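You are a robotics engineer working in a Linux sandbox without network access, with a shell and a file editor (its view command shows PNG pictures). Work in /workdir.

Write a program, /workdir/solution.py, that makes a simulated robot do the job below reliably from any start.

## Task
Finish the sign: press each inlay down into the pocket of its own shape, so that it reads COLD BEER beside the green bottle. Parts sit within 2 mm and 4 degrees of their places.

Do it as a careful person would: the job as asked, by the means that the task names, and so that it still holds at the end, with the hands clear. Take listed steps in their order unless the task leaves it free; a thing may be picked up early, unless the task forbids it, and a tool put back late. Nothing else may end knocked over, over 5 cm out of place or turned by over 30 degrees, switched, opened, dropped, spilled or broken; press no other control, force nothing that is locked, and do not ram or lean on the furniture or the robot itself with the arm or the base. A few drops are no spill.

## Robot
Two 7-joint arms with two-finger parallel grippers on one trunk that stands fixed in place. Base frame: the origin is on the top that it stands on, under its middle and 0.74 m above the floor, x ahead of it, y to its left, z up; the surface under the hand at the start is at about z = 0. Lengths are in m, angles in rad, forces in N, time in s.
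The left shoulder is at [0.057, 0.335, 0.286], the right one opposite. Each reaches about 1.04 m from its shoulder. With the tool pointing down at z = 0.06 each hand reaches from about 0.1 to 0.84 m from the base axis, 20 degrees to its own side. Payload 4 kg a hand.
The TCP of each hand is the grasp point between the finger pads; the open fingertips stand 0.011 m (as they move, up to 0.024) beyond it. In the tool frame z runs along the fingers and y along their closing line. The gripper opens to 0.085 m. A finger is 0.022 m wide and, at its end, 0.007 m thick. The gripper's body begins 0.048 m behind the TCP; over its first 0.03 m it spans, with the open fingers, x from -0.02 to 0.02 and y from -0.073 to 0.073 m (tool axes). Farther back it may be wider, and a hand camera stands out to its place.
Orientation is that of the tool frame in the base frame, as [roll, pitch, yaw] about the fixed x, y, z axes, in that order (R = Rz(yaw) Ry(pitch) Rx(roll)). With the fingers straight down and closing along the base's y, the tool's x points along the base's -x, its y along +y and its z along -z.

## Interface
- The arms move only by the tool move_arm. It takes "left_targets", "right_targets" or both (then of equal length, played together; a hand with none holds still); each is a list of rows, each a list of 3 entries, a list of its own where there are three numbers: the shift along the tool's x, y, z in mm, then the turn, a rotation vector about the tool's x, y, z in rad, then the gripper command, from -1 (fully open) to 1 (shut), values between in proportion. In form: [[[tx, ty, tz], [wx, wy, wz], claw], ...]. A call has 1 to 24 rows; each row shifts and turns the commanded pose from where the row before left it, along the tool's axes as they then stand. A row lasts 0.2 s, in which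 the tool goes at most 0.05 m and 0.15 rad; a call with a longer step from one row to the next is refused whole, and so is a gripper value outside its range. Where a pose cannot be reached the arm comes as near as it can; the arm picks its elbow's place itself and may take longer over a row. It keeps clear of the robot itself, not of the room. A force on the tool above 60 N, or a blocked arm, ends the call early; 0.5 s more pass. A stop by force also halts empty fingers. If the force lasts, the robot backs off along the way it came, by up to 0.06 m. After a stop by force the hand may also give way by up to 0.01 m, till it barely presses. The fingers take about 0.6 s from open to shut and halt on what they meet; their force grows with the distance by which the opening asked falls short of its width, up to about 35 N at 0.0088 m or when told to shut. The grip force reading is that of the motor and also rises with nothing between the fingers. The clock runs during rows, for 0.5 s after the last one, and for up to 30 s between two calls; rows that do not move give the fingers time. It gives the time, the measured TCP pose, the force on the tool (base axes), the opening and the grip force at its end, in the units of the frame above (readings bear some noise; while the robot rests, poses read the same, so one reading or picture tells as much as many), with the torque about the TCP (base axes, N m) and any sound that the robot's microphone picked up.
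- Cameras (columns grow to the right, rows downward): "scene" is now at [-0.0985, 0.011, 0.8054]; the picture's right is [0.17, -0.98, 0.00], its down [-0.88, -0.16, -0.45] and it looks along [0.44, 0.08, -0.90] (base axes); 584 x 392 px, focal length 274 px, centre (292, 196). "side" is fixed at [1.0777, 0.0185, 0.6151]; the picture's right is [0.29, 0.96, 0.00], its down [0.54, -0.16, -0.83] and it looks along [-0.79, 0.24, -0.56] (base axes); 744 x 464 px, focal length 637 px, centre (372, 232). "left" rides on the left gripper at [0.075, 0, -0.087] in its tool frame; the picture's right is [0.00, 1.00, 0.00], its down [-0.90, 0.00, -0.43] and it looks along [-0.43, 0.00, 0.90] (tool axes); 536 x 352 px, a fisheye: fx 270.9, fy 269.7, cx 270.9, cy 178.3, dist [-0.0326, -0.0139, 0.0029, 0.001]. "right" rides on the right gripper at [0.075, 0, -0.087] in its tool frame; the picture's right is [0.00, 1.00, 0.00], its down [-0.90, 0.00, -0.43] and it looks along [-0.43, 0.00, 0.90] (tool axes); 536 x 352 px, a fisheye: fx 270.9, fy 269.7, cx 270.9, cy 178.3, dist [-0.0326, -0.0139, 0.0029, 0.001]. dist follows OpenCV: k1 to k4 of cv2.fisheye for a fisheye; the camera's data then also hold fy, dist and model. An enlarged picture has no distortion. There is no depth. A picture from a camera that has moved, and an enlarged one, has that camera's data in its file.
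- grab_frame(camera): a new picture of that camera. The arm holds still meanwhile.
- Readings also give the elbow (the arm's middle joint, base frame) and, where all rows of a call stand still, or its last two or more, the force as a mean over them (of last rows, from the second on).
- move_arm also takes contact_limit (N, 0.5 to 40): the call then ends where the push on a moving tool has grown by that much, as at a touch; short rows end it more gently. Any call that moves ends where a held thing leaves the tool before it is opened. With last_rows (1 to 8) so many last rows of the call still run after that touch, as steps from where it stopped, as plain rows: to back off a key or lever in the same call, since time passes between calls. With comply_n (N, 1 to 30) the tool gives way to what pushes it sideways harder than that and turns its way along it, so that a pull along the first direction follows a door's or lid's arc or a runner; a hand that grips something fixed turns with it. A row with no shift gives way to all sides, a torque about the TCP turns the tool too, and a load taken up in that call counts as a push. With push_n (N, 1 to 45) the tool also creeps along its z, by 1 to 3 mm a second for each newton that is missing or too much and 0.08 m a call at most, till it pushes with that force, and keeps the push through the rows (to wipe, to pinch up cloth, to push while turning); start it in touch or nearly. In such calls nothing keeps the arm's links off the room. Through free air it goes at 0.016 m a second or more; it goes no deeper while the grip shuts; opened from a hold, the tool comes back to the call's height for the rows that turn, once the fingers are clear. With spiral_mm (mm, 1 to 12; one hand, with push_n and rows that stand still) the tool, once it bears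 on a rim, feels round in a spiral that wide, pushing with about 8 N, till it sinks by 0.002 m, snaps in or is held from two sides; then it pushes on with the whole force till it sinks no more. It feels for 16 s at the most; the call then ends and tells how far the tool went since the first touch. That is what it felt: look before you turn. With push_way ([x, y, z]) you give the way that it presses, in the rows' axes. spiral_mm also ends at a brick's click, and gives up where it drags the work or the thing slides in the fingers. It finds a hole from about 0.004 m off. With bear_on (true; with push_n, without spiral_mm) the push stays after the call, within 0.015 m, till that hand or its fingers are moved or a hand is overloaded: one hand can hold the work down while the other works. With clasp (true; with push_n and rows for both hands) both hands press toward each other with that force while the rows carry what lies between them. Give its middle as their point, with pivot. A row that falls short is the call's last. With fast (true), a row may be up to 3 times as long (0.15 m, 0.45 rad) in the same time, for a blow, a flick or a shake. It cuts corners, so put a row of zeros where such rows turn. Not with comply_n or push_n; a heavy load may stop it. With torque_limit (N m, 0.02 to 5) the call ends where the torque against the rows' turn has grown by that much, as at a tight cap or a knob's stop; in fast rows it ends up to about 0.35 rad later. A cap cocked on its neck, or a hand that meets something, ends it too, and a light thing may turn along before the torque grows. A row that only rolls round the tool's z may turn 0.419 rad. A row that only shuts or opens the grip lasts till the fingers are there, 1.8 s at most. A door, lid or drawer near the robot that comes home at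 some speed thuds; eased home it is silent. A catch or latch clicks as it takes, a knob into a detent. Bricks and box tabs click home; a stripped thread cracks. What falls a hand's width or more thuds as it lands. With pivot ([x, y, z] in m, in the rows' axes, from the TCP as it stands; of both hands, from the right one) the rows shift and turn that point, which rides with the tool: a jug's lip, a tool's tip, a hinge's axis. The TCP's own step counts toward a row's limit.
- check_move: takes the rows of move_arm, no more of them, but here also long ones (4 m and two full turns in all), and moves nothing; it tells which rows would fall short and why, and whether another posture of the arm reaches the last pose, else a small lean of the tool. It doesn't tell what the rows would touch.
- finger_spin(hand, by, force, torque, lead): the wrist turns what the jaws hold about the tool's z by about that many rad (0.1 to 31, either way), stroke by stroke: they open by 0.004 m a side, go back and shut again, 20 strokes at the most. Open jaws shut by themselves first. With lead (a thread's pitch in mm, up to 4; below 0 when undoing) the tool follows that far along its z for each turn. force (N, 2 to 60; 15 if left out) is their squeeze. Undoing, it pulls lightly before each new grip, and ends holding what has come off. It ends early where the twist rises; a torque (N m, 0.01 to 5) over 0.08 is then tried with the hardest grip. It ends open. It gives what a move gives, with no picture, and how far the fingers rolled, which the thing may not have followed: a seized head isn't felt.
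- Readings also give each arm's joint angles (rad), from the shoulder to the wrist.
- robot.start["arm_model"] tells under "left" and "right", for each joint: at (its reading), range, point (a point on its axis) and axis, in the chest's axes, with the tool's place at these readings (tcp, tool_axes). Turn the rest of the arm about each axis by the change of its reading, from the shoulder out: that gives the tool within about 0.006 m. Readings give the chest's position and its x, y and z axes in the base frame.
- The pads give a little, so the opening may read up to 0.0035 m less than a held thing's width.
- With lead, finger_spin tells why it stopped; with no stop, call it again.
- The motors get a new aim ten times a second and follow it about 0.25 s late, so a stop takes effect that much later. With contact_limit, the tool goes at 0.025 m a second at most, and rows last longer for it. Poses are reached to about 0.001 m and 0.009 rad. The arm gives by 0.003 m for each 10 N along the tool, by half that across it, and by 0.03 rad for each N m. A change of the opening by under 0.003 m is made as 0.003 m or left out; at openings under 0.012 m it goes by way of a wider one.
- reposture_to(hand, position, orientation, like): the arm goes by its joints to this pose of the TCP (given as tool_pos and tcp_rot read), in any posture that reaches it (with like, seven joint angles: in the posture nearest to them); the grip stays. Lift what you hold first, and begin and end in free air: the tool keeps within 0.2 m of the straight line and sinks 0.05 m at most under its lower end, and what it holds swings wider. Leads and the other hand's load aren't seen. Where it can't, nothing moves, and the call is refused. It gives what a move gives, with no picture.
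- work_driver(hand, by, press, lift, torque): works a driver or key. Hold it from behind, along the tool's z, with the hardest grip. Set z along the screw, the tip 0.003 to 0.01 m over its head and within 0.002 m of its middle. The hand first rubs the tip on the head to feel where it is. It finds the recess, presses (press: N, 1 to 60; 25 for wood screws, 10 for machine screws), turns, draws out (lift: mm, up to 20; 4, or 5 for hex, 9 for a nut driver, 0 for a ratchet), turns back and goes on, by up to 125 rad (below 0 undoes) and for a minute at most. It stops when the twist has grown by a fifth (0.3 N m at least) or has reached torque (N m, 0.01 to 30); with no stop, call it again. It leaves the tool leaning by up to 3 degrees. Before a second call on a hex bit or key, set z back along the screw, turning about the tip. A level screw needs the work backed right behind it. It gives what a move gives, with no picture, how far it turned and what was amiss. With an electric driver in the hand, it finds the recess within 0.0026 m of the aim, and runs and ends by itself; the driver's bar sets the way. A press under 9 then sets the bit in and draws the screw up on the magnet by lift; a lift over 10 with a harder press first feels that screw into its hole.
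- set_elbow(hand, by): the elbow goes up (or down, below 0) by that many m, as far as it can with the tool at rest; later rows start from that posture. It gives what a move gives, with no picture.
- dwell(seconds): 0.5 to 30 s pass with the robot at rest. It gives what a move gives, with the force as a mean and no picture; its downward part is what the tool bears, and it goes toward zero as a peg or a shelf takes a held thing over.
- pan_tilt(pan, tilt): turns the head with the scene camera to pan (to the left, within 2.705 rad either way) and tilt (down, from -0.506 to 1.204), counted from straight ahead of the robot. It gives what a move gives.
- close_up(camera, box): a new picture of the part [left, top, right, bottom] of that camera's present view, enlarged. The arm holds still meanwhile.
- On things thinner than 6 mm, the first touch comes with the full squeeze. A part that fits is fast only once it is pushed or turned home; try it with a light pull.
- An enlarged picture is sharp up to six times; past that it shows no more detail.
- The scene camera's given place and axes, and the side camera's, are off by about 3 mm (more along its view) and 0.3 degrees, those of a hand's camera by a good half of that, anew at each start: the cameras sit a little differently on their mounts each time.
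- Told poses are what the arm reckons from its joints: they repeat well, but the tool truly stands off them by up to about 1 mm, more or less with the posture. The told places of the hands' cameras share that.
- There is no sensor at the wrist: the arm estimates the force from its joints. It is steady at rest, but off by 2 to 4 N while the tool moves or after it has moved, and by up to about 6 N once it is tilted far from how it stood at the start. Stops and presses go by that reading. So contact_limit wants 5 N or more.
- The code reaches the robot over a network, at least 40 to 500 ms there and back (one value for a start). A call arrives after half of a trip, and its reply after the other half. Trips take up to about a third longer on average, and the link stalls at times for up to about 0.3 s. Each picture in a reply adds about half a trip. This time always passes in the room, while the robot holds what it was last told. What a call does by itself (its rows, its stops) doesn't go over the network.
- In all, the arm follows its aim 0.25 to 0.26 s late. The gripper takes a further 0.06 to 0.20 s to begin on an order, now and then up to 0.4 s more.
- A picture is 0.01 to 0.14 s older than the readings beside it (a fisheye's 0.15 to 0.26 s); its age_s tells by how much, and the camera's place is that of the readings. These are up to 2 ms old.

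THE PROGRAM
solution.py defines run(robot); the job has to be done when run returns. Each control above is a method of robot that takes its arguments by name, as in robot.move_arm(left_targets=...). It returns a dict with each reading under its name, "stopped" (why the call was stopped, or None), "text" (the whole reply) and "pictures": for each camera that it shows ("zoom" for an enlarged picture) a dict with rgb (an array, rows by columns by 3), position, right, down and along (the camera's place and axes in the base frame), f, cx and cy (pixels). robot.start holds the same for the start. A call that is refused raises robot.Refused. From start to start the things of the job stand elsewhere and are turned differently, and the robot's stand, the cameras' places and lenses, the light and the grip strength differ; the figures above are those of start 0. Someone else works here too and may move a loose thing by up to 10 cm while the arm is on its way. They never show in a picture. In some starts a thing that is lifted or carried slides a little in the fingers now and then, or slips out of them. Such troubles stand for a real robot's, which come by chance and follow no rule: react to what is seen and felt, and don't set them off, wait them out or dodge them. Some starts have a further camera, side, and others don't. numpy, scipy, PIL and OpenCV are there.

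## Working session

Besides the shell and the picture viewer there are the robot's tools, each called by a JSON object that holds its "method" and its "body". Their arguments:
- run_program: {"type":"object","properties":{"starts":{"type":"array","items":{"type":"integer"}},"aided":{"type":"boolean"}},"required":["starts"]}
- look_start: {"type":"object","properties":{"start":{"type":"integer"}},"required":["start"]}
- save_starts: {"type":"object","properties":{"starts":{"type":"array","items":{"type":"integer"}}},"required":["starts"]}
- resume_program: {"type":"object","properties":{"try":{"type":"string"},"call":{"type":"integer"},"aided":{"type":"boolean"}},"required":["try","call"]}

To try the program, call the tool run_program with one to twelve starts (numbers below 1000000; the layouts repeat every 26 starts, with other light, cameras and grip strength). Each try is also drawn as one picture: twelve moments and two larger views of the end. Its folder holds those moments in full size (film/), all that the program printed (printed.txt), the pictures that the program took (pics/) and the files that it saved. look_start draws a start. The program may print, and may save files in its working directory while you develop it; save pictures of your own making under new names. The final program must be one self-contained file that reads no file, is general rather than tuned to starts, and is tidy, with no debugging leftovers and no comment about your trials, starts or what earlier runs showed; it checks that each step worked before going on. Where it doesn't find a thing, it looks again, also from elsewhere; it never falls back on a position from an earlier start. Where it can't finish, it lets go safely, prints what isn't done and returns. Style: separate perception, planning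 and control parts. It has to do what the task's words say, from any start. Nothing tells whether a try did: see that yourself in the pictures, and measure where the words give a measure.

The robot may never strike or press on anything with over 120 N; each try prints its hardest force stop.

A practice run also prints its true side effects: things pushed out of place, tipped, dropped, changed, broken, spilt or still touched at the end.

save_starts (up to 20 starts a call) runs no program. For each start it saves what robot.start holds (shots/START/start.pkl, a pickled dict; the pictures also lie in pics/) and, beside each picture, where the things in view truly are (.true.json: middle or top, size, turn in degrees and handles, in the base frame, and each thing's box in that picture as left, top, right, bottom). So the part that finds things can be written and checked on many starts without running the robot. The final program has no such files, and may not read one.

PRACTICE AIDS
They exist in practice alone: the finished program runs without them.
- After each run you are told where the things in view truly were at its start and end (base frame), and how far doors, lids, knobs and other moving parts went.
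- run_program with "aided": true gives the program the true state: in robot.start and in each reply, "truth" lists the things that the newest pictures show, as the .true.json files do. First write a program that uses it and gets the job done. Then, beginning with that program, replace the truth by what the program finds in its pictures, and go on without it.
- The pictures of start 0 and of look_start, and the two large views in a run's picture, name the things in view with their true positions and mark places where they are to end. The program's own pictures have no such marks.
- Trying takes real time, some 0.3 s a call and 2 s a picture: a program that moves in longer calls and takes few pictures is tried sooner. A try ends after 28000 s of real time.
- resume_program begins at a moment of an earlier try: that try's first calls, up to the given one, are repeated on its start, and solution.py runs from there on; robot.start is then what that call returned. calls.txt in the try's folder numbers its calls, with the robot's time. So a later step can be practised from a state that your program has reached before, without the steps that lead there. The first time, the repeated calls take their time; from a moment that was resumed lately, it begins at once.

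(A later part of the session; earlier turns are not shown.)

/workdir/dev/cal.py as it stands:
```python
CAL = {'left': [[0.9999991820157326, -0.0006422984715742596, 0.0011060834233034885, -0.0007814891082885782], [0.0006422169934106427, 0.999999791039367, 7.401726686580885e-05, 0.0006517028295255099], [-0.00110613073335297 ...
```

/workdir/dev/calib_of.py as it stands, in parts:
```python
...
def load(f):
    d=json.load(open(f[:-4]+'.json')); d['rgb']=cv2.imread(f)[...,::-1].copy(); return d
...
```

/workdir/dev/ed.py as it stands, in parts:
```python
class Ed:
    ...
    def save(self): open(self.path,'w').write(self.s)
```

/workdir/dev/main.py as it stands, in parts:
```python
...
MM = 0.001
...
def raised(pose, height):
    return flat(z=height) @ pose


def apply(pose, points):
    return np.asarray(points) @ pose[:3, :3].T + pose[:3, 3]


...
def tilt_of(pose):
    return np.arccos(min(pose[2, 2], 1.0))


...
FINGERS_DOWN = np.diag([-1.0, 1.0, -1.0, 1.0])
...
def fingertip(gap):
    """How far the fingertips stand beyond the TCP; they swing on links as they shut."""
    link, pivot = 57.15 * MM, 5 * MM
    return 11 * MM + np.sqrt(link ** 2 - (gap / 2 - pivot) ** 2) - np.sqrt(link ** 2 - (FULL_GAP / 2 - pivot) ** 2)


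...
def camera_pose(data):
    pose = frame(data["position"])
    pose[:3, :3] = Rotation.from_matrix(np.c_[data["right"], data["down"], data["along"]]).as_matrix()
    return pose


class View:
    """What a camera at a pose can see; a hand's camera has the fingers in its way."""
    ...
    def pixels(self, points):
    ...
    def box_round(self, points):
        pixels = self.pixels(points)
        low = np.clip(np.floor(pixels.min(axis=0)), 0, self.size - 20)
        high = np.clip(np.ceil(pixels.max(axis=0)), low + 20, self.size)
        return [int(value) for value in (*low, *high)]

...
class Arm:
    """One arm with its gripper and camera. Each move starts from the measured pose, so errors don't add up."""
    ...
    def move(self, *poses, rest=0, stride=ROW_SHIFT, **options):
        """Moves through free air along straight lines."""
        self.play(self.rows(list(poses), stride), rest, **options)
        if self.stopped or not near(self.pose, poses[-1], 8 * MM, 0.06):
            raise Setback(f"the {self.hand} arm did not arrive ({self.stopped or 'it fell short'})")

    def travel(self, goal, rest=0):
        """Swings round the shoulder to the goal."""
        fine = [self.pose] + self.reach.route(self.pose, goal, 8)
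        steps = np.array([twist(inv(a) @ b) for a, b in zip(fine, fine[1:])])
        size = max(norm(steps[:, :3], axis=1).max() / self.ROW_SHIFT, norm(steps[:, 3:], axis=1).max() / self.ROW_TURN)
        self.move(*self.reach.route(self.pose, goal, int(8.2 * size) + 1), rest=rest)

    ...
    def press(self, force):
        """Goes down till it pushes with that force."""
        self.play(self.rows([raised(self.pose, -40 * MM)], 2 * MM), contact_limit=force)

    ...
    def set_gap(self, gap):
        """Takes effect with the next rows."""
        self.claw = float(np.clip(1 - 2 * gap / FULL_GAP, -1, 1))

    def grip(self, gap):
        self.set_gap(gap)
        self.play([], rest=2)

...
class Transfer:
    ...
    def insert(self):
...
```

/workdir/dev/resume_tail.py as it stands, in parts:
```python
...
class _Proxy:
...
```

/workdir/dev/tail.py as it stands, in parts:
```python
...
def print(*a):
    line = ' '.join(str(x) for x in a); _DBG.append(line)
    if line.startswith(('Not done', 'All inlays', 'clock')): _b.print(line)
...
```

View /workdir/runs/039_start222/film.png

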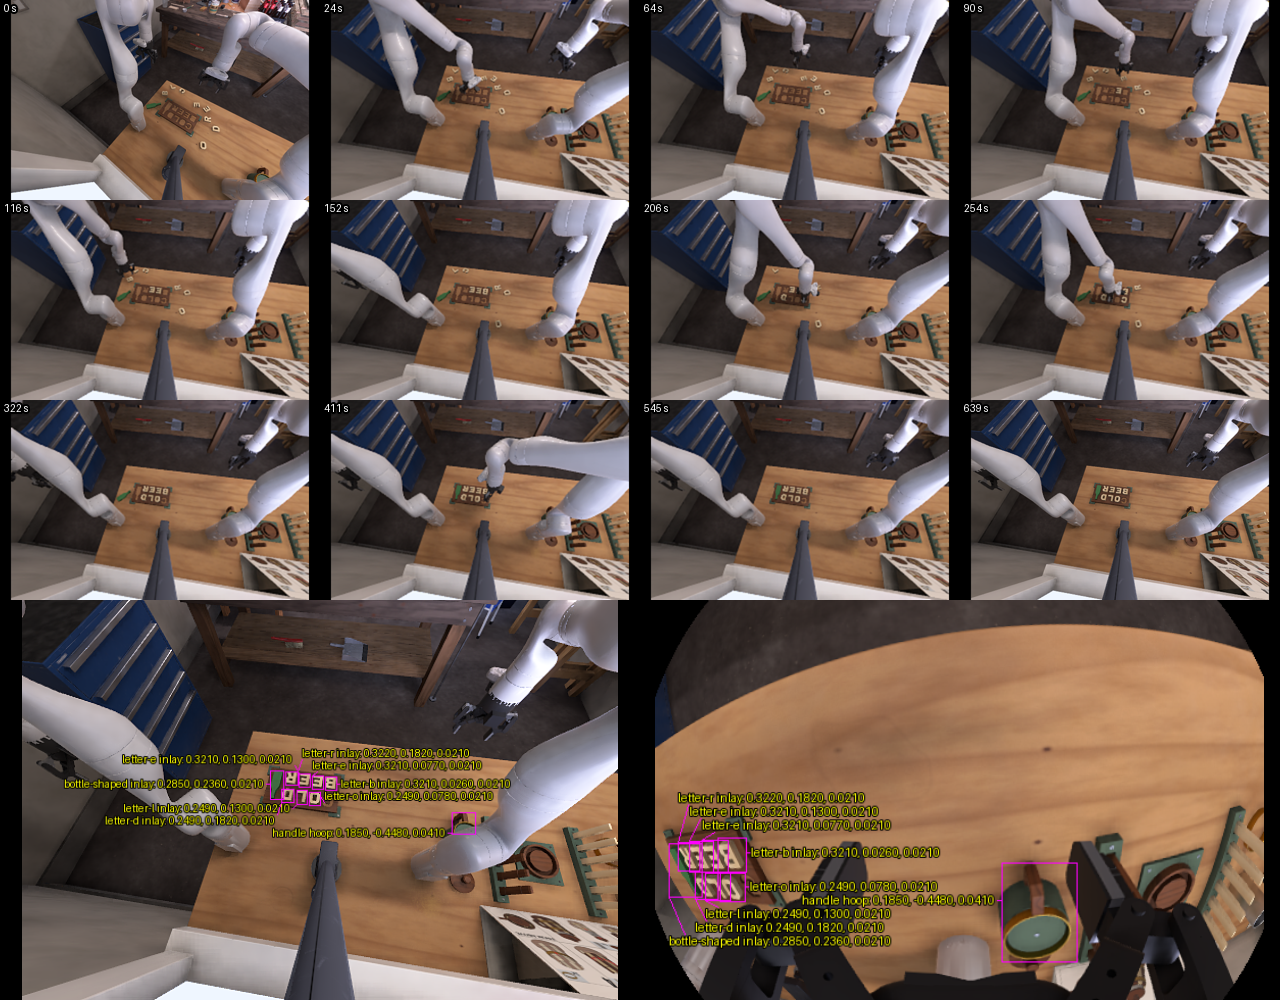

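```bash
cd /workdir/runs/039_start222 && ls && ls pics | grep png | tr '\n' ' ' && echo && cut -c1-170 calls.txt | head -150
```

```text
calls.txt
film
film.png
pics
printed.txt
solution.py
000_left.png 000_right.png 000_scene.png 000_side.png 005_scene.png 008_zoom.png 012_zoom.png 016_zoom.png 020_zoom.png 023_zoom.png 029_zoom.png 036_zoom.png 039_zoom.png 046_zoom.png 050_zoom.png 057_zoom.png 060_zoom.png 067_zoom.png 071_zoom.png 078_zoom.png 080_zoom.png 087_zoom.png 091_zoom.png 096_zoom.png 100_zoom.png 107_zoom.png 109_zoom.png 116_zoom.png 121_zoom.png 127_zoom.png 130_zoom.png 141_zoom.png 145_zoom.png 154_zoom.png 156_zoom.png 167_zoom.png 170_zoom.png 177_zoom.png 179_zoom.png 190_zoom.png 193_zoom.png 199_zoom.png 202_zoom.png 212_zoom.png 218_zoom.png 225_zoom.png 227_zoom.png 237_zoom.png 240_zoom.png 244_zoom.png 247_zoom.png 251_zoom.png 254_zoom.png 259_zoom.png 262_zoom.png 267_zoom.png 271_zoom.png 274_zoom.png 277_zoom.png 282_zoom.png 285_zoom.png 291_zoom.png 294_zoom.png 297_zoom.png 301_zoom.png 305_zoom.png 308_zoom.png 313_zoom.png 316_zoom.png 320_zoom.png 323_zoom.png 328_zoom.png 331_zoom.png 335_zoom.png 339_zoom.png 342_zoom.png 345_zoom.png 348_zoom.png 351_zoom.png 
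1 2.8 s move_arm
2 6.5 s move_arm
3 7.9 s pan_tilt
4 8.0 s grab_frame
5 16.3 s move_arm
6 16.4 s close_up
7 24.1 s move_arm
8 25.1 s move_arm
9 25.2 s close_up
10 32.9 s move_arm
11 37.7 s move_arm
12 37.9 s close_up
13 45.3 s move_arm
14 46.3 s move_arm
15 46.5 s close_up
16 52.8 s move_arm
17 52.9 s close_up
18 58.4 s check_move
19 63.8 s move_arm
20 65.9 s move_arm
21 66.0 s close_up
22 67.3 s move_arm
23 68.6 s move_arm
24 70.0 s move_arm
25 71.2 s move_arm
26 73.7 s move_arm
27 73.8 s close_up
28 76.5 s move_arm
29 76.6 s close_up
30 78.0 s move_arm
31 80.0 s move_arm
32 81.8 s move_arm
33 83.0 s move_arm
34 84.8 s move_arm
35 84.9 s close_up
36 85.3 s check_move
37 89.8 s move_arm
38 89.9 s close_up
39 91.2 s move_arm
40 92.5 s move_arm
41 94.4 s move_arm
42 95.7 s move_arm
43 100.1 s move_arm
44 100.3 s close_up
45 103.0 s move_arm
46 103.1 s close_up
47 104.4 s move_arm
48 106.5 s move_arm
49 108.2 s move_arm
50 109.4 s move_arm
51 111.2 s move_arm
52 111.3 s close_up
53 111.7 s check_move
54 116.2 s move_arm
55 116.3 s close_up
56 117.7 s move_arm
57 119.0 s move_arm
58 120.7 s move_arm
59 121.9 s move_arm
60 125.4 s move_arm
61 125.5 s close_up
62 128.2 s move_arm
63 128.3 s close_up
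64 129.6 s move_arm
65 131.8 s move_arm
66 133.6 s move_arm
67 134.8 s move_arm
68 136.6 s move_arm
69 136.7 s close_up
70 137.1 s check_move
71 142.3 s move_arm
72 142.4 s close_up
73 143.7 s move_arm
74 149.1 s move_arm
75 151.5 s move_arm
76 151.7 s close_up
77 156.7 s check_move
78 161.2 s move_arm
79 161.3 s close_up
80 162.7 s move_arm
81 164.0 s move_arm
82 165.7 s move_arm
83 166.9 s move_arm
84 170.2 s move_arm
85 170.3 s close_up
86 173.8 s move_arm
87 174.0 s close_up
88 176.2 s move_arm
89 178.5 s move_arm
90 180.5 s move_arm
91 181.7 s move_arm
92 183.6 s move_arm
93 183.7 s close_up
94 189.0 s move_arm
95 189.1 s check_move
96 194.1 s move_arm
97 194.3 s close_up
98 195.8 s move_arm
99 197.0 s move_arm
100 198.4 s move_arm
101 199.7 s move_arm
102 203.0 s move_arm
103 203.1 s close_up
104 205.8 s move_arm
105 205.9 s close_up
106 207.2 s move_arm
107 208.5 s move_arm
108 209.7 s move_arm
109 210.9 s move_arm
110 212.1 s move_arm
111 214.2 s move_arm
112 215.9 s move_arm
113 217.2 s move_arm
114 219.0 s move_arm
115 219.1 s close_up
116 219.4 s check_move
117 224.9 s move_arm
118 227.4 s move_arm
119 227.5 s close_up
120 228.9 s move_arm
121 230.2 s move_arm
122 231.9 s move_arm
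123 233.2 s move_arm
124 238.7 s move_arm
125 241.1 s move_arm
126 241.2 s close_up
127 243.8 s move_arm
128 244.0 s close_up
129 245.3 s move_arm
130 246.5 s move_arm
131 247.7 s move_arm
132 249.0 s move_arm
133 250.2 s move_arm
134 252.3 s move_arm
135 254.0 s move_arm
136 255.7 s move_arm
137 257.6 s move_arm
138 257.7 s close_up
139 258.0 s check_move
140 261.0 s move_arm
141 261.1 s close_up
142 262.5 s move_arm
143 263.8 s move_arm
144 265.7 s move_arm
145 266.9 s move_arm
146 270.0 s move_arm
147 270.1 s close_up
148 272.8 s move_arm
149 272.9 s close_up
150 274.3 s move_arm
```

```bash
cd /workdir/runs/039_start222 && sed -n 150,215p calls.txt | tr '\n' ';' && echo && cat printed.txt && ls film && python3 - <<'E'
from PIL import Image, ImageDraw
names=['023','029','050','071','091','096','100','107','109','116','121','127']
ims=[Image.open(f'pics/{n}_zoom.png').convert('RGB') for n in names]
W,H=420,320
sheet=Image.new('RGB',(W*4,H*3))
for i,(n,im) in enumerate(zip(names,ims)):
    im.thumbnail((W,H)); d=ImageDraw.Draw(im); d.text((4,4),n,fill=(255,0,0))
    sheet.paste(im,((i%4)*W,(i//4)*H))
sheet.save('/workdir/dev/sheet222.png')
E
```

```text
150 274.3 s move_arm;151 275.5 s move_arm;152 276.7 s move_arm;153 278.0 s move_arm;154 279.2 s move_arm;155 281.3 s move_arm;156 283.0 s move_arm;157 284.2 s move_arm;158 286.1 s move_arm;159 286.2 s close_up;160 286.5 s check_move;161 290.7 s move_arm;162 290.9 s close_up;163 292.4 s move_arm;164 293.6 s move_arm;165 295.0 s move_arm;166 296.2 s move_arm;167 298.9 s move_arm;168 299.1 s close_up;169 301.9 s move_arm;170 302.1 s close_up;171 303.9 s move_arm;172 305.1 s move_arm;173 306.3 s move_arm;174 307.6 s move_arm;175 308.8 s move_arm;176 310.9 s move_arm;177 312.6 s move_arm;178 314.3 s move_arm;179 316.2 s move_arm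;180 316.3 s close_up;181 321.9 s move_arm;182 322.0 s check_move;183 328.3 s move_arm;184 330.1 s move_arm;185 330.2 s close_up;186 331.7 s move_arm;187 333.8 s move_arm;188 335.5 s move_arm;189 336.7 s move_arm;190 341.6 s move_arm;191 341.7 s close_up;192 344.6 s move_arm;193 344.8 s close_up;194 346.1 s move_arm;195 347.3 s move_arm;196 348.5 s move_arm;197 349.8 s move_arm;198 351.0 s move_arm;199 353.4 s move_arm;200 355.4 s move_arm;201 356.6 s move_arm;202 358.4 s move_arm;203 358.6 s close_up;204 364.1 s move_arm;205 364.2 s close_up;206 367.6 s check_move;207 373.0 s move_arm;208 374.2 s move_arm;209 374.4 s close_up;210 378.8 s check_move;211 380.8 s move_arm;212 380.9 s close_up;213 387.1 s check_move;214 389.2 s move_arm;215 389.3 s close_up;
the O is not where it was seen
Not done: C
00_0s.png
01_24s.png
02_64s.png
03_90s.png
04_116s.png
05_152s.png
06_206s.png
07_254s.png
08_322s.png
09_411s.png
10_545s.png
11_639s.png
```

View /workdir/dev/sheet222.png

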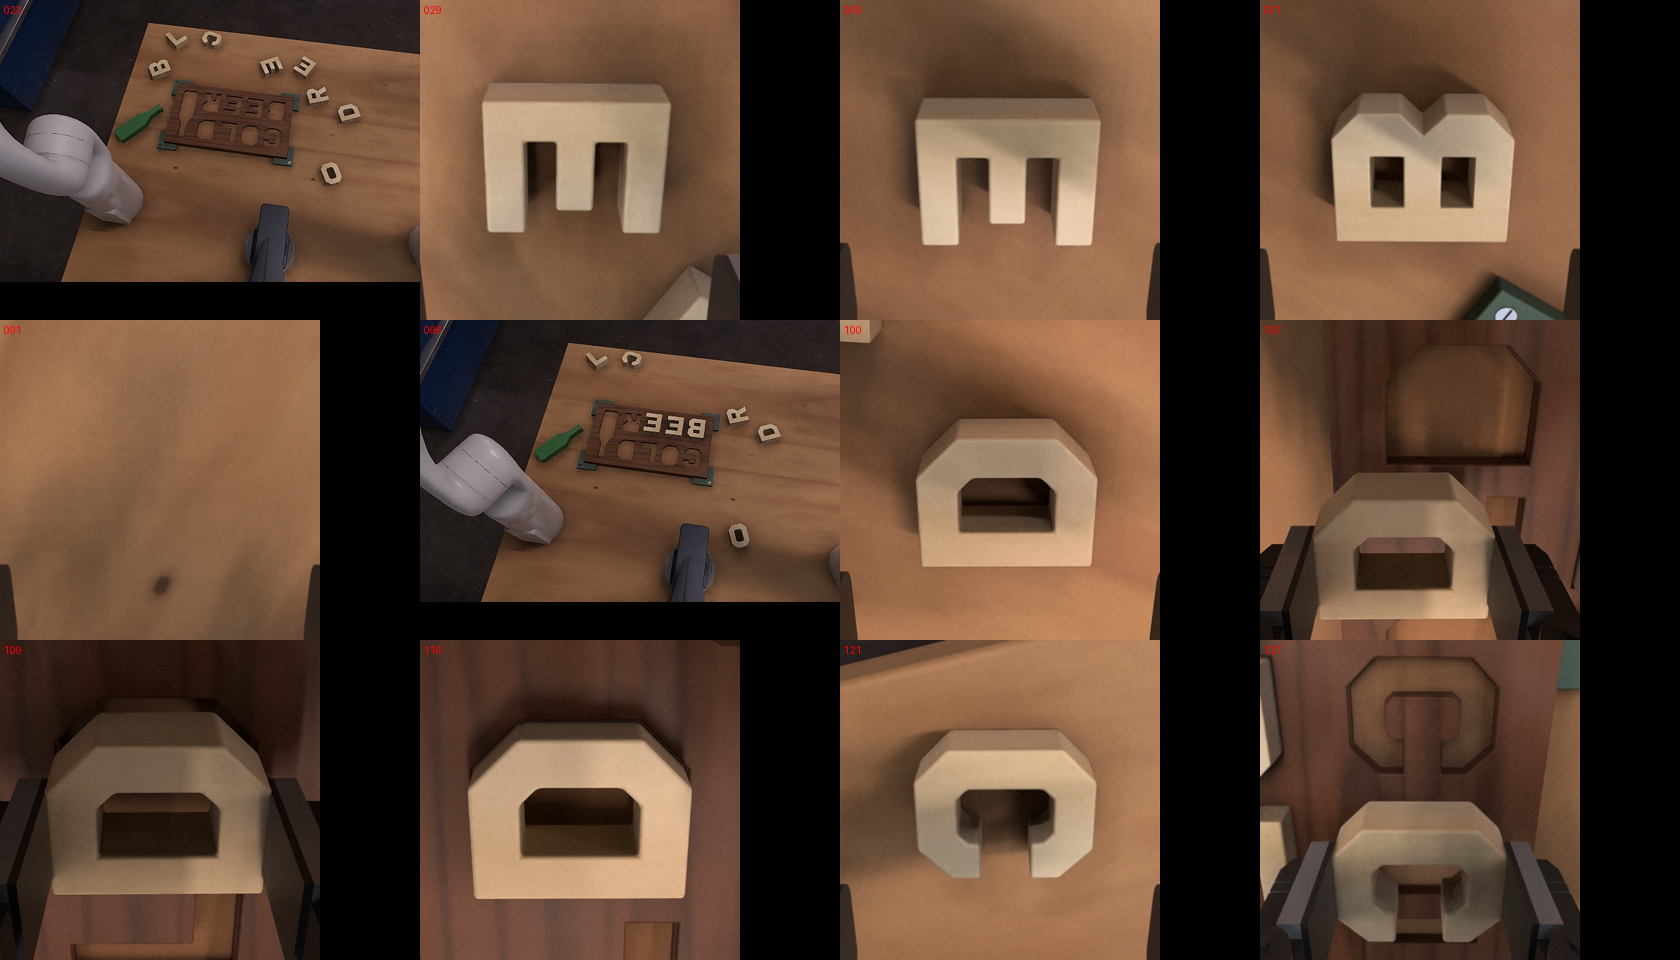

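```bash
cd /workdir/runs/039_start222 && python3 - <<'E'
from PIL import Image, ImageDraw
names=['130','141','145','154','156','167','170','177','179','190','193','199','202','212','218','225','227','237','240','244']
ims=[Image.open(f'pics/{n}_zoom.png').convert('RGB') for n in names]
W,H=340,300
sheet=Image.new('RGB',(W*5,H*4))
for i,(n,im) in enumerate(zip(names,ims)):
    im.thumbnail((W,H)); d=ImageDraw.Draw(im); d.text((4,4),n,fill=(255,0,0))
    sheet.paste(im,((i%5)*W,(i//5)*H))
sheet.save('/workdir/dev/sheet222b.png')
ims=[Image.open(f'film/{n}.png').convert('RGB') for n in ['06_206s','07_254s','08_322s']]
print(ims[0].size)
sheet=Image.new('RGB',(ims[0].size[0]*3,ims[0].size[1]))
for i,im in enumerate(ims): sheet.paste(im,(i*im.size[0],0))
sheet.save('/workdir/dev/sheet222c.png')
E
```

```text
(640, 400)
```

View /workdir/dev/sheet222b.png

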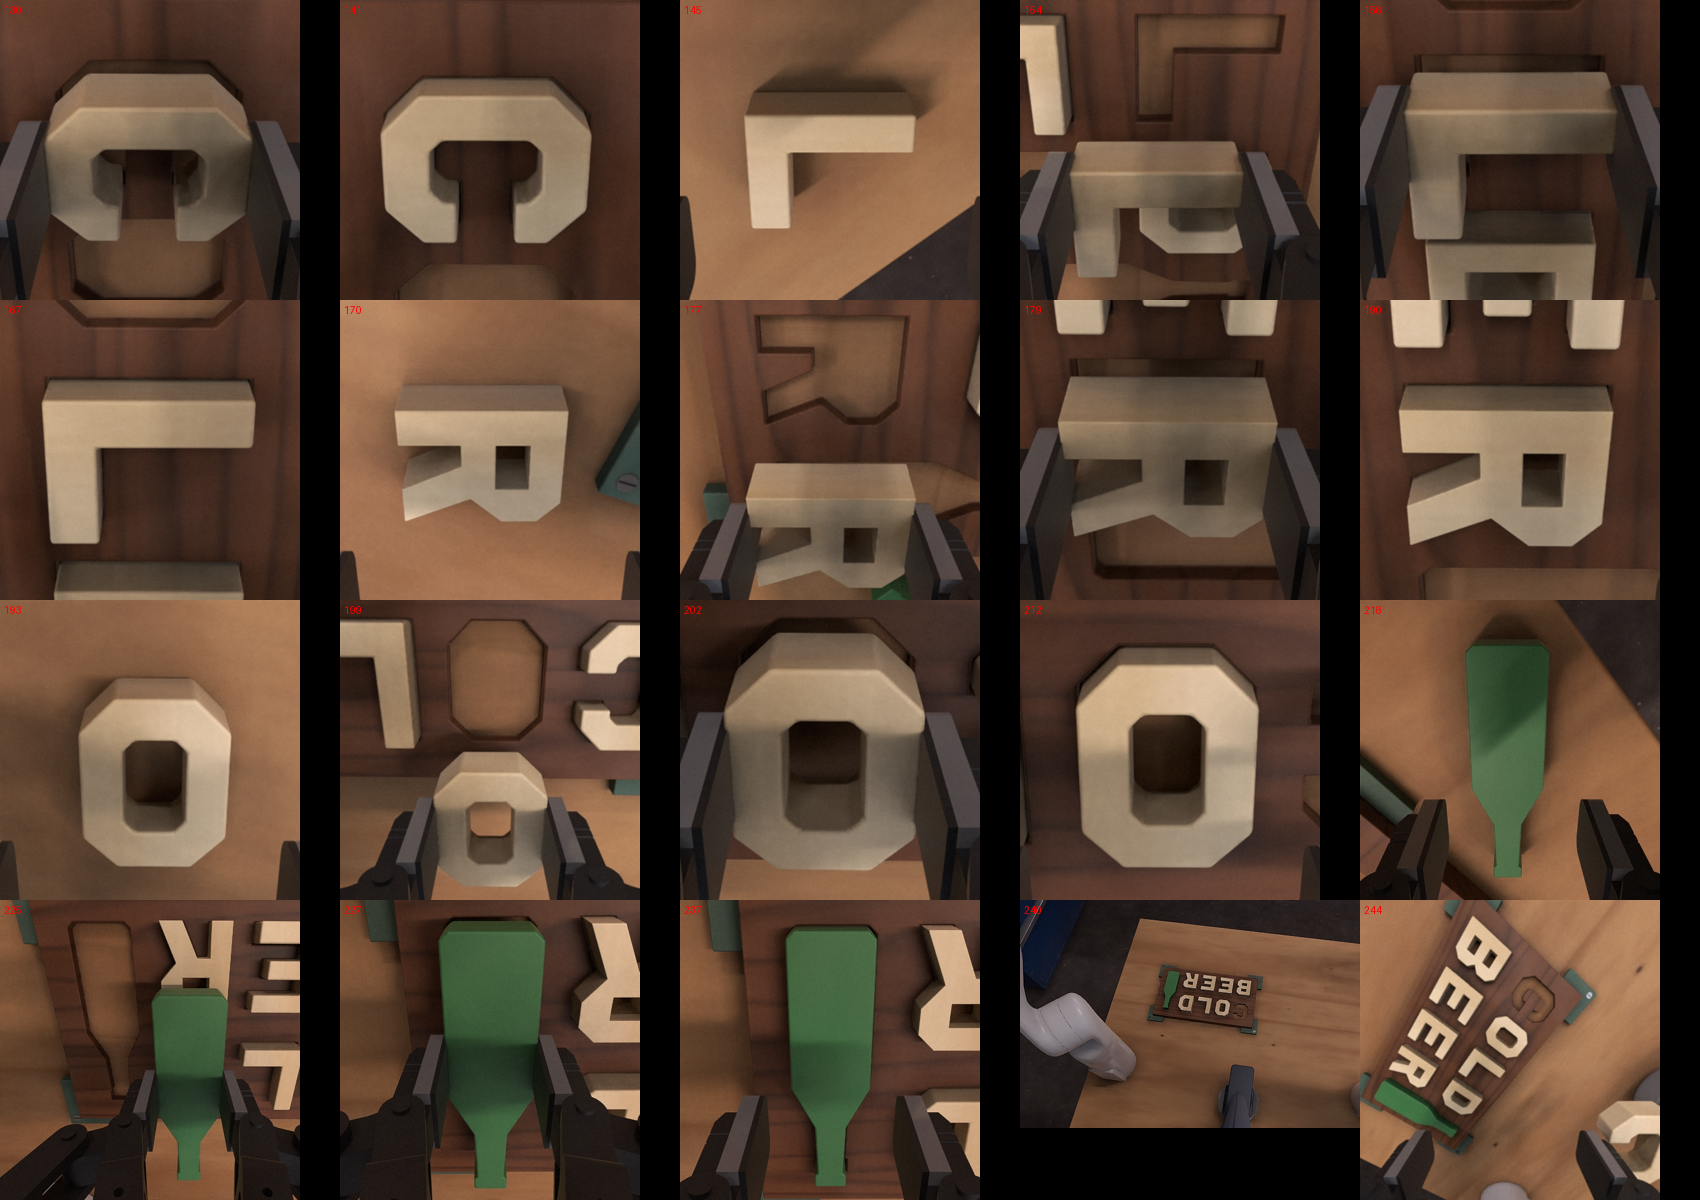

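View /workdir/dev/sheet222c.png

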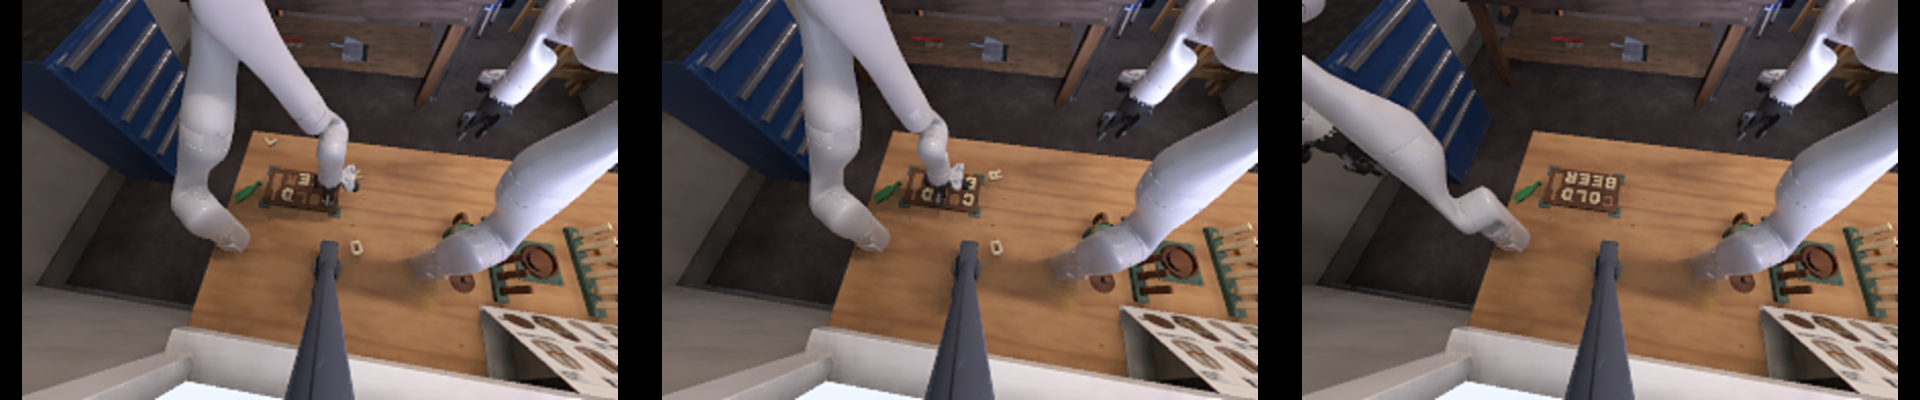

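```bash
cd /workdir && cat dev/resume_tail.py | head -80; cat dev/mk.sh; cat dev/calib_of.py | head -40; cat dev/ed.py; cat runs/039_start222/pics/202_zoom.json | head -c 900
```

```text
# ---- resume harness ----
class _Proxy:
    def __init__(self, robot):
        self._r = robot
        s = dict(robot.start)
        s['pictures'] = {h: robot.grab_frame(camera=h)['pictures'][h] for h in ('left', 'right')}
        s['arm_model'] = {h: {'point': [[0.057, y, 0], [0.057, y, 0.0]]} for h, y in (('left', .335), ('right', -.335))}
        s['left_joint angles'] = [-0.501, 0.443, 0.239, 1.511, -0.11, 1.201, -2.384]; s['right_joint angles'] = [0.808, 0.374, -0.003, 1.412, 0.0, 1.354, 2.33]
        self.start = s
    def __getattr__(self, k): return getattr(self._r, k)
_run2 = run
_init = World.__init__
def _winit(self):
    _init(self); self.pressed = set(PRESSED)
World.__init__ = _winit
def run(robot): _run2(_Proxy(robot))
def _locate(self):
    self.use(None); self.head.turn(*HEAD_POSES[0])
    for h, a in self.arms.items(): a.correction = np.array(CAL[h])
    self.head.correction = np.array(CAL['head']); self.world.board = np.array(CAL['board'])
Job.locate_board = _locate
#!/bin/bash
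cd /workdir; cat dev/main.py dev/tail.py > solution.py; python3 -c "import solution"
import sys,glob,json,cv2,numpy as np
sys.path.insert(0,'dev')
from main import *
def load(f):
    d=json.load(open(f[:-4]+'.json')); d['rgb']=cv2.imread(f)[...,::-1].copy(); return d
run=sys.argv[1]
z=sorted(glob.glob(f'runs/{run}/pics/*_zoom.png')); sc=sorted(glob.glob(f'runs/{run}/pics/*_scene.png'))[1]
ov=Picture(load(sc),np.eye(4)); rough=find_board(ov,(0.35,0,THICKNESS),0.6,[0.01,0.01,1e-4,1e-4,1e-4,0.05])
corr={}
for h,fs in (('left',z[:2]),('right',z[2:4])):
    s=[]
    for f in fs:
        d=load(f); p=Picture(d,np.eye(4),camera_pose(d)@inv(CAMERA_MOUNT),0.085)
        s.append((p,find_board(p,rough[:3,3],0.17,[0.01,0.01,0.005,0.01,0.01,0.05])))
    board,corr[h]=solve_mount(s)
corr['head']=inv(ov.told)@board@inv(rough)@ov.pose; corr['board']=board
print('CAL =',{k:v.tolist() for k,v in corr.items()})
class Ed:
    def __init__(self,path): self.path=path; self.s=open(path).read()
    def rep(self,old,new):
        assert self.s.count(old)==1,(self.s.count(old),old)
        self.s=self.s.replace(old,new)
    def between(self,a,b,new):
        assert self.s.count(a)==1,(self.s.count(a),a)
        i=self.s.index(a); j=self.s.index(b,i) if b else len(self.s)
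        self.s=self.s[:i]+new+self.s[j:]
    def save(self): open(self.path,'w').write(self.s)
{"position": [0.3229, 0.0749, 0.1426], "right": [-0.0027, -1.0, -0.008], "down": [-0.9056, -0.001, 0.4241], "along": [-0.4241, 0.0084, -0.9055], "f": 1117.8, "cx": 255.8, "cy": 99.5, "age_s": 0.222}
```

View /workdir/runs/039_start222/pics/244_zoom.png

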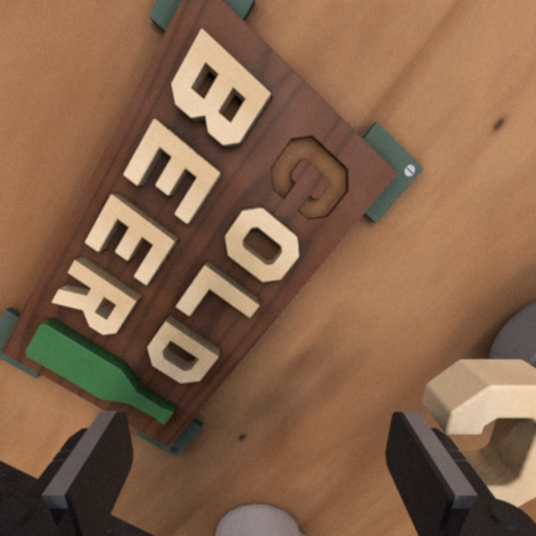

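```bash
cd /workdir && python3 dev/calib_of.py 039_start222 > dev/cal.py && cat > dev/t222.py <<'E'

def run(robot):
    p = _Proxy(robot)
    arm = Arm(p, 'left')
    def rep(tag):
        r = robot.grab_frame(camera='left')
        for t in r.get('truth', []):
            if 'letter-c' in str(t) or 'letter-o' in str(t): print(tag, {k: t[k] for k in t if k in ('name', 'middle', 'turn', 'turned')} or t)
        print(tag, 'pose', arm.pose[:3, 3].round(4), 'tilt', round(tilt_of(arm.pose @ FINGERS_DOWN), 3), 'gap', arm.gap)
    arm.claw = 1.0
    rep('before')
    arm.press(10); rep('touch')
    arm.press(20); rep('press')
    arm.grip(0.044); rep('open')
    arm.move(raised(arm.pose, 0.055), stride=0.02, rest=3); rep('up')
    # profile of the fingers against the floor, from the side camera
    side = robot.grab_frame(camera='side')['pictures']['side']
    eye = np.array(side['position'])
    for gap in (0.041, 0.085):
        place = np.array([0.66, 0.2, 0.35])
        d = eye - place; d /= norm(d)
        x = -d; y = np.cross([0, 0, -1], x); y /= norm(y); z = np.cross(x, y)
        goal = np.eye(4); goal[:3, :3] = np.c_[x, y, z]; goal[:3, 3] = place
        arm.set_gap(gap)
        try:
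            arm.travel(goal, rest=4)
        except Setback as s: print(s)
        box = View(side, camera_pose(side)).box_round(apply(arm.pose, np.array([[0, a, b] for a in (-.075, .075) for b in (-.04, .03)])))
        pic = robot.close_up(camera='side', box=box)['pictures']['zoom']
        import pickle; pickle.dump((pic, arm.pose, arm.gap), open(f'profile{int(gap*1000)}.pkl', 'wb'))
        print(arm.pose.round(3), arm.gap)
E
(cat dev/main.py dev/cal.py; echo "PRESSED=[]"; cat dev/resume_tail.py dev/t222.py) > solution.py && python3 -c "import solution"
```

```text
(no output)
```

{"method": "resume_program", "body": {"try": "039_start222", "call": 175, "aided": true}}

```text
start 222: the program ran to its end; ended at 327 s after 17 calls; force stops 0; side effects: sg c0 is still touched; picture: runs/040_start222/film.png
truly, at the start (base frame, m): letter-c inlay middle [0.509, 0.219, 0.009], turned 167.0 degrees; letter-o inlay middle [0.184, -0.113, 0.009], turned -64.0 degrees; letter-l inlay middle [0.501, 0.311, 0.009], turned -42.0 degrees; letter-d inlay middle [0.342, -0.143, 0.009], turned 24.0 degrees; letter-b inlay middle [0.4, 0.331, 0.009], turned 33.0 degrees; letter-e inlay middle [0.457, -0.029, 0.009], turned 61.0 degrees; letter-e inlay middle [0.448, 0.054, 0.009], turned -151.0 degrees; letter-r inlay middle [0.378, -0.067, 0.009], turned 20.0 degrees; bottle-shaped inlay middle [0.249, 0.34, 0.009], turned -131.0 degrees; sign board middle [0.285, 0.13, 0.009], turned 90.0 degrees
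truly, at the end (base frame, m): letter-c inlay middle [0.684, 0.273, 0.342], turned -102.0 degrees; letter-o inlay middle [0.249, 0.078, 0.021], turned -90.0 degrees; letter-l inlay middle [0.249, 0.131, 0.021], turned 90.0 degrees; letter-d inlay middle [0.249, 0.182, 0.021], turned 90.0 degrees; letter-b inlay middle [0.321, 0.026, 0.021], turned 90.0 degrees; letter-e inlay middle [0.321, 0.078, 0.021], turned 90.0 degrees; letter-e inlay middle [0.321, 0.13, 0.021], turned 90.0 degrees; letter-r inlay middle [0.322, 0.182, 0.021], turned 90.0 degrees; bottle-shaped inlay middle [0.249, 0.34, 0.009], turned -131.0 degrees; handle hoop middle [0.185, -0.448, 0.041], turned 0.0 degrees
before {'name': 'letter-c inlay'}
before {'name': 'letter-o inlay'}
before pose [0.2481 0.0777 0.0519] tilt 0.012 gap 0.038
touch {'name': 'letter-c inlay'}
touch {'name': 'letter-o inlay'}
touch pose [0.248  0.0773 0.0436] tilt 0.011 gap 0.038
press {'name': 'letter-c inlay'}
press {'name': 'letter-o inlay'}
press pose [0.2482 0.0777 0.0434] tilt 0.009 gap 0.038
open {'name': 'letter-c inlay'}
open {'name': 'letter-o inlay'}
open pose [0.2482 0.0773 0.0436] tilt 0.009 gap 0.0433
up {'name': 'letter-c inlay'}
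up {'name': 'letter-o inlay'}
up pose [0.2475 0.0769 0.0983] tilt 0.009 gap 0.0441
[[-0.688  0.205  0.697  0.66 ]
 [ 0.147  0.979 -0.143  0.199]
 [-0.711  0.004 -0.703  0.35 ]
 [ 0.     0.     0.     1.   ]] 0.0407
[[-0.68   0.212  0.702  0.66 ]
 [ 0.147  0.977 -0.153  0.201]
 [-0.718 -0.001 -0.696  0.35 ]
 [ 0.     0.     0.     1.   ]] 0.0853
```

```bash
cd /workdir && cp dev/main.py solution.py && ls runs/040_start222 runs/040_start222/pics && python3 - <<'E'
import pickle,sys,numpy as np,cv2,glob
sys.path.insert(0,'dev')
from main import *
out=[]
for g in (41,85):
    f=glob.glob(f'runs/040_start222/**/profile{g}.pkl',recursive=True)[0]
    pic,pose,gap=pickle.load(open(f,'rb'))
    v=View(pic,camera_pose(pic))
    s=10
    y,z=np.meshgrid(np.arange(-75,75,1/s),np.arange(-25,35,1/s))
    P=np.dstack([0*y,y,z])*MM
    px=np.float32(v.pixels(apply(pose,P)))
    im=cv2.remap(pic['rgb'],px,None,cv2.INTER_CUBIC)
    im=np.uint8(255*(im/255.)**0.55).copy()
    for yy in range(-70,75,10): cv2.line(im,((yy+75)*s,0),((yy+75)*s,15),(255,0,0),1); cv2.putText(im,str(yy),((yy+75)*s,28),0,.4,(255,0,0))
    for zz in range(-20,35,5): cv2.line(im,(0,(zz+25)*s),(1500,(zz+25)*s),(0,0,255),1); cv2.putText(im,str(zz),(0,(zz+25)*s),0,.4,(255,0,0))
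    print(gap,fingertip(gap))
    out.append(im)
cv2.imwrite('dev/profile.png',np.vstack(out)[...,::-1])
E
```

```text
runs/040_start222:
calls.txt
film
film.png
pics
printed.txt
profile41.pkl
profile85.pkl
solution.py

runs/040_start222/pics:
209_left.json
209_left.png
210_right.json
210_right.png
211_left.json
211_left.png
213_left.json
213_left.png
215_left.json
215_left.png
217_left.json
217_left.png
219_left.json
219_left.png
220_side.json
220_side.png
224_zoom.json
224_zoom.png
226_zoom.json
226_zoom.png
0.0407 0.022923738180731942
0.0853 0.010869109472998864
```

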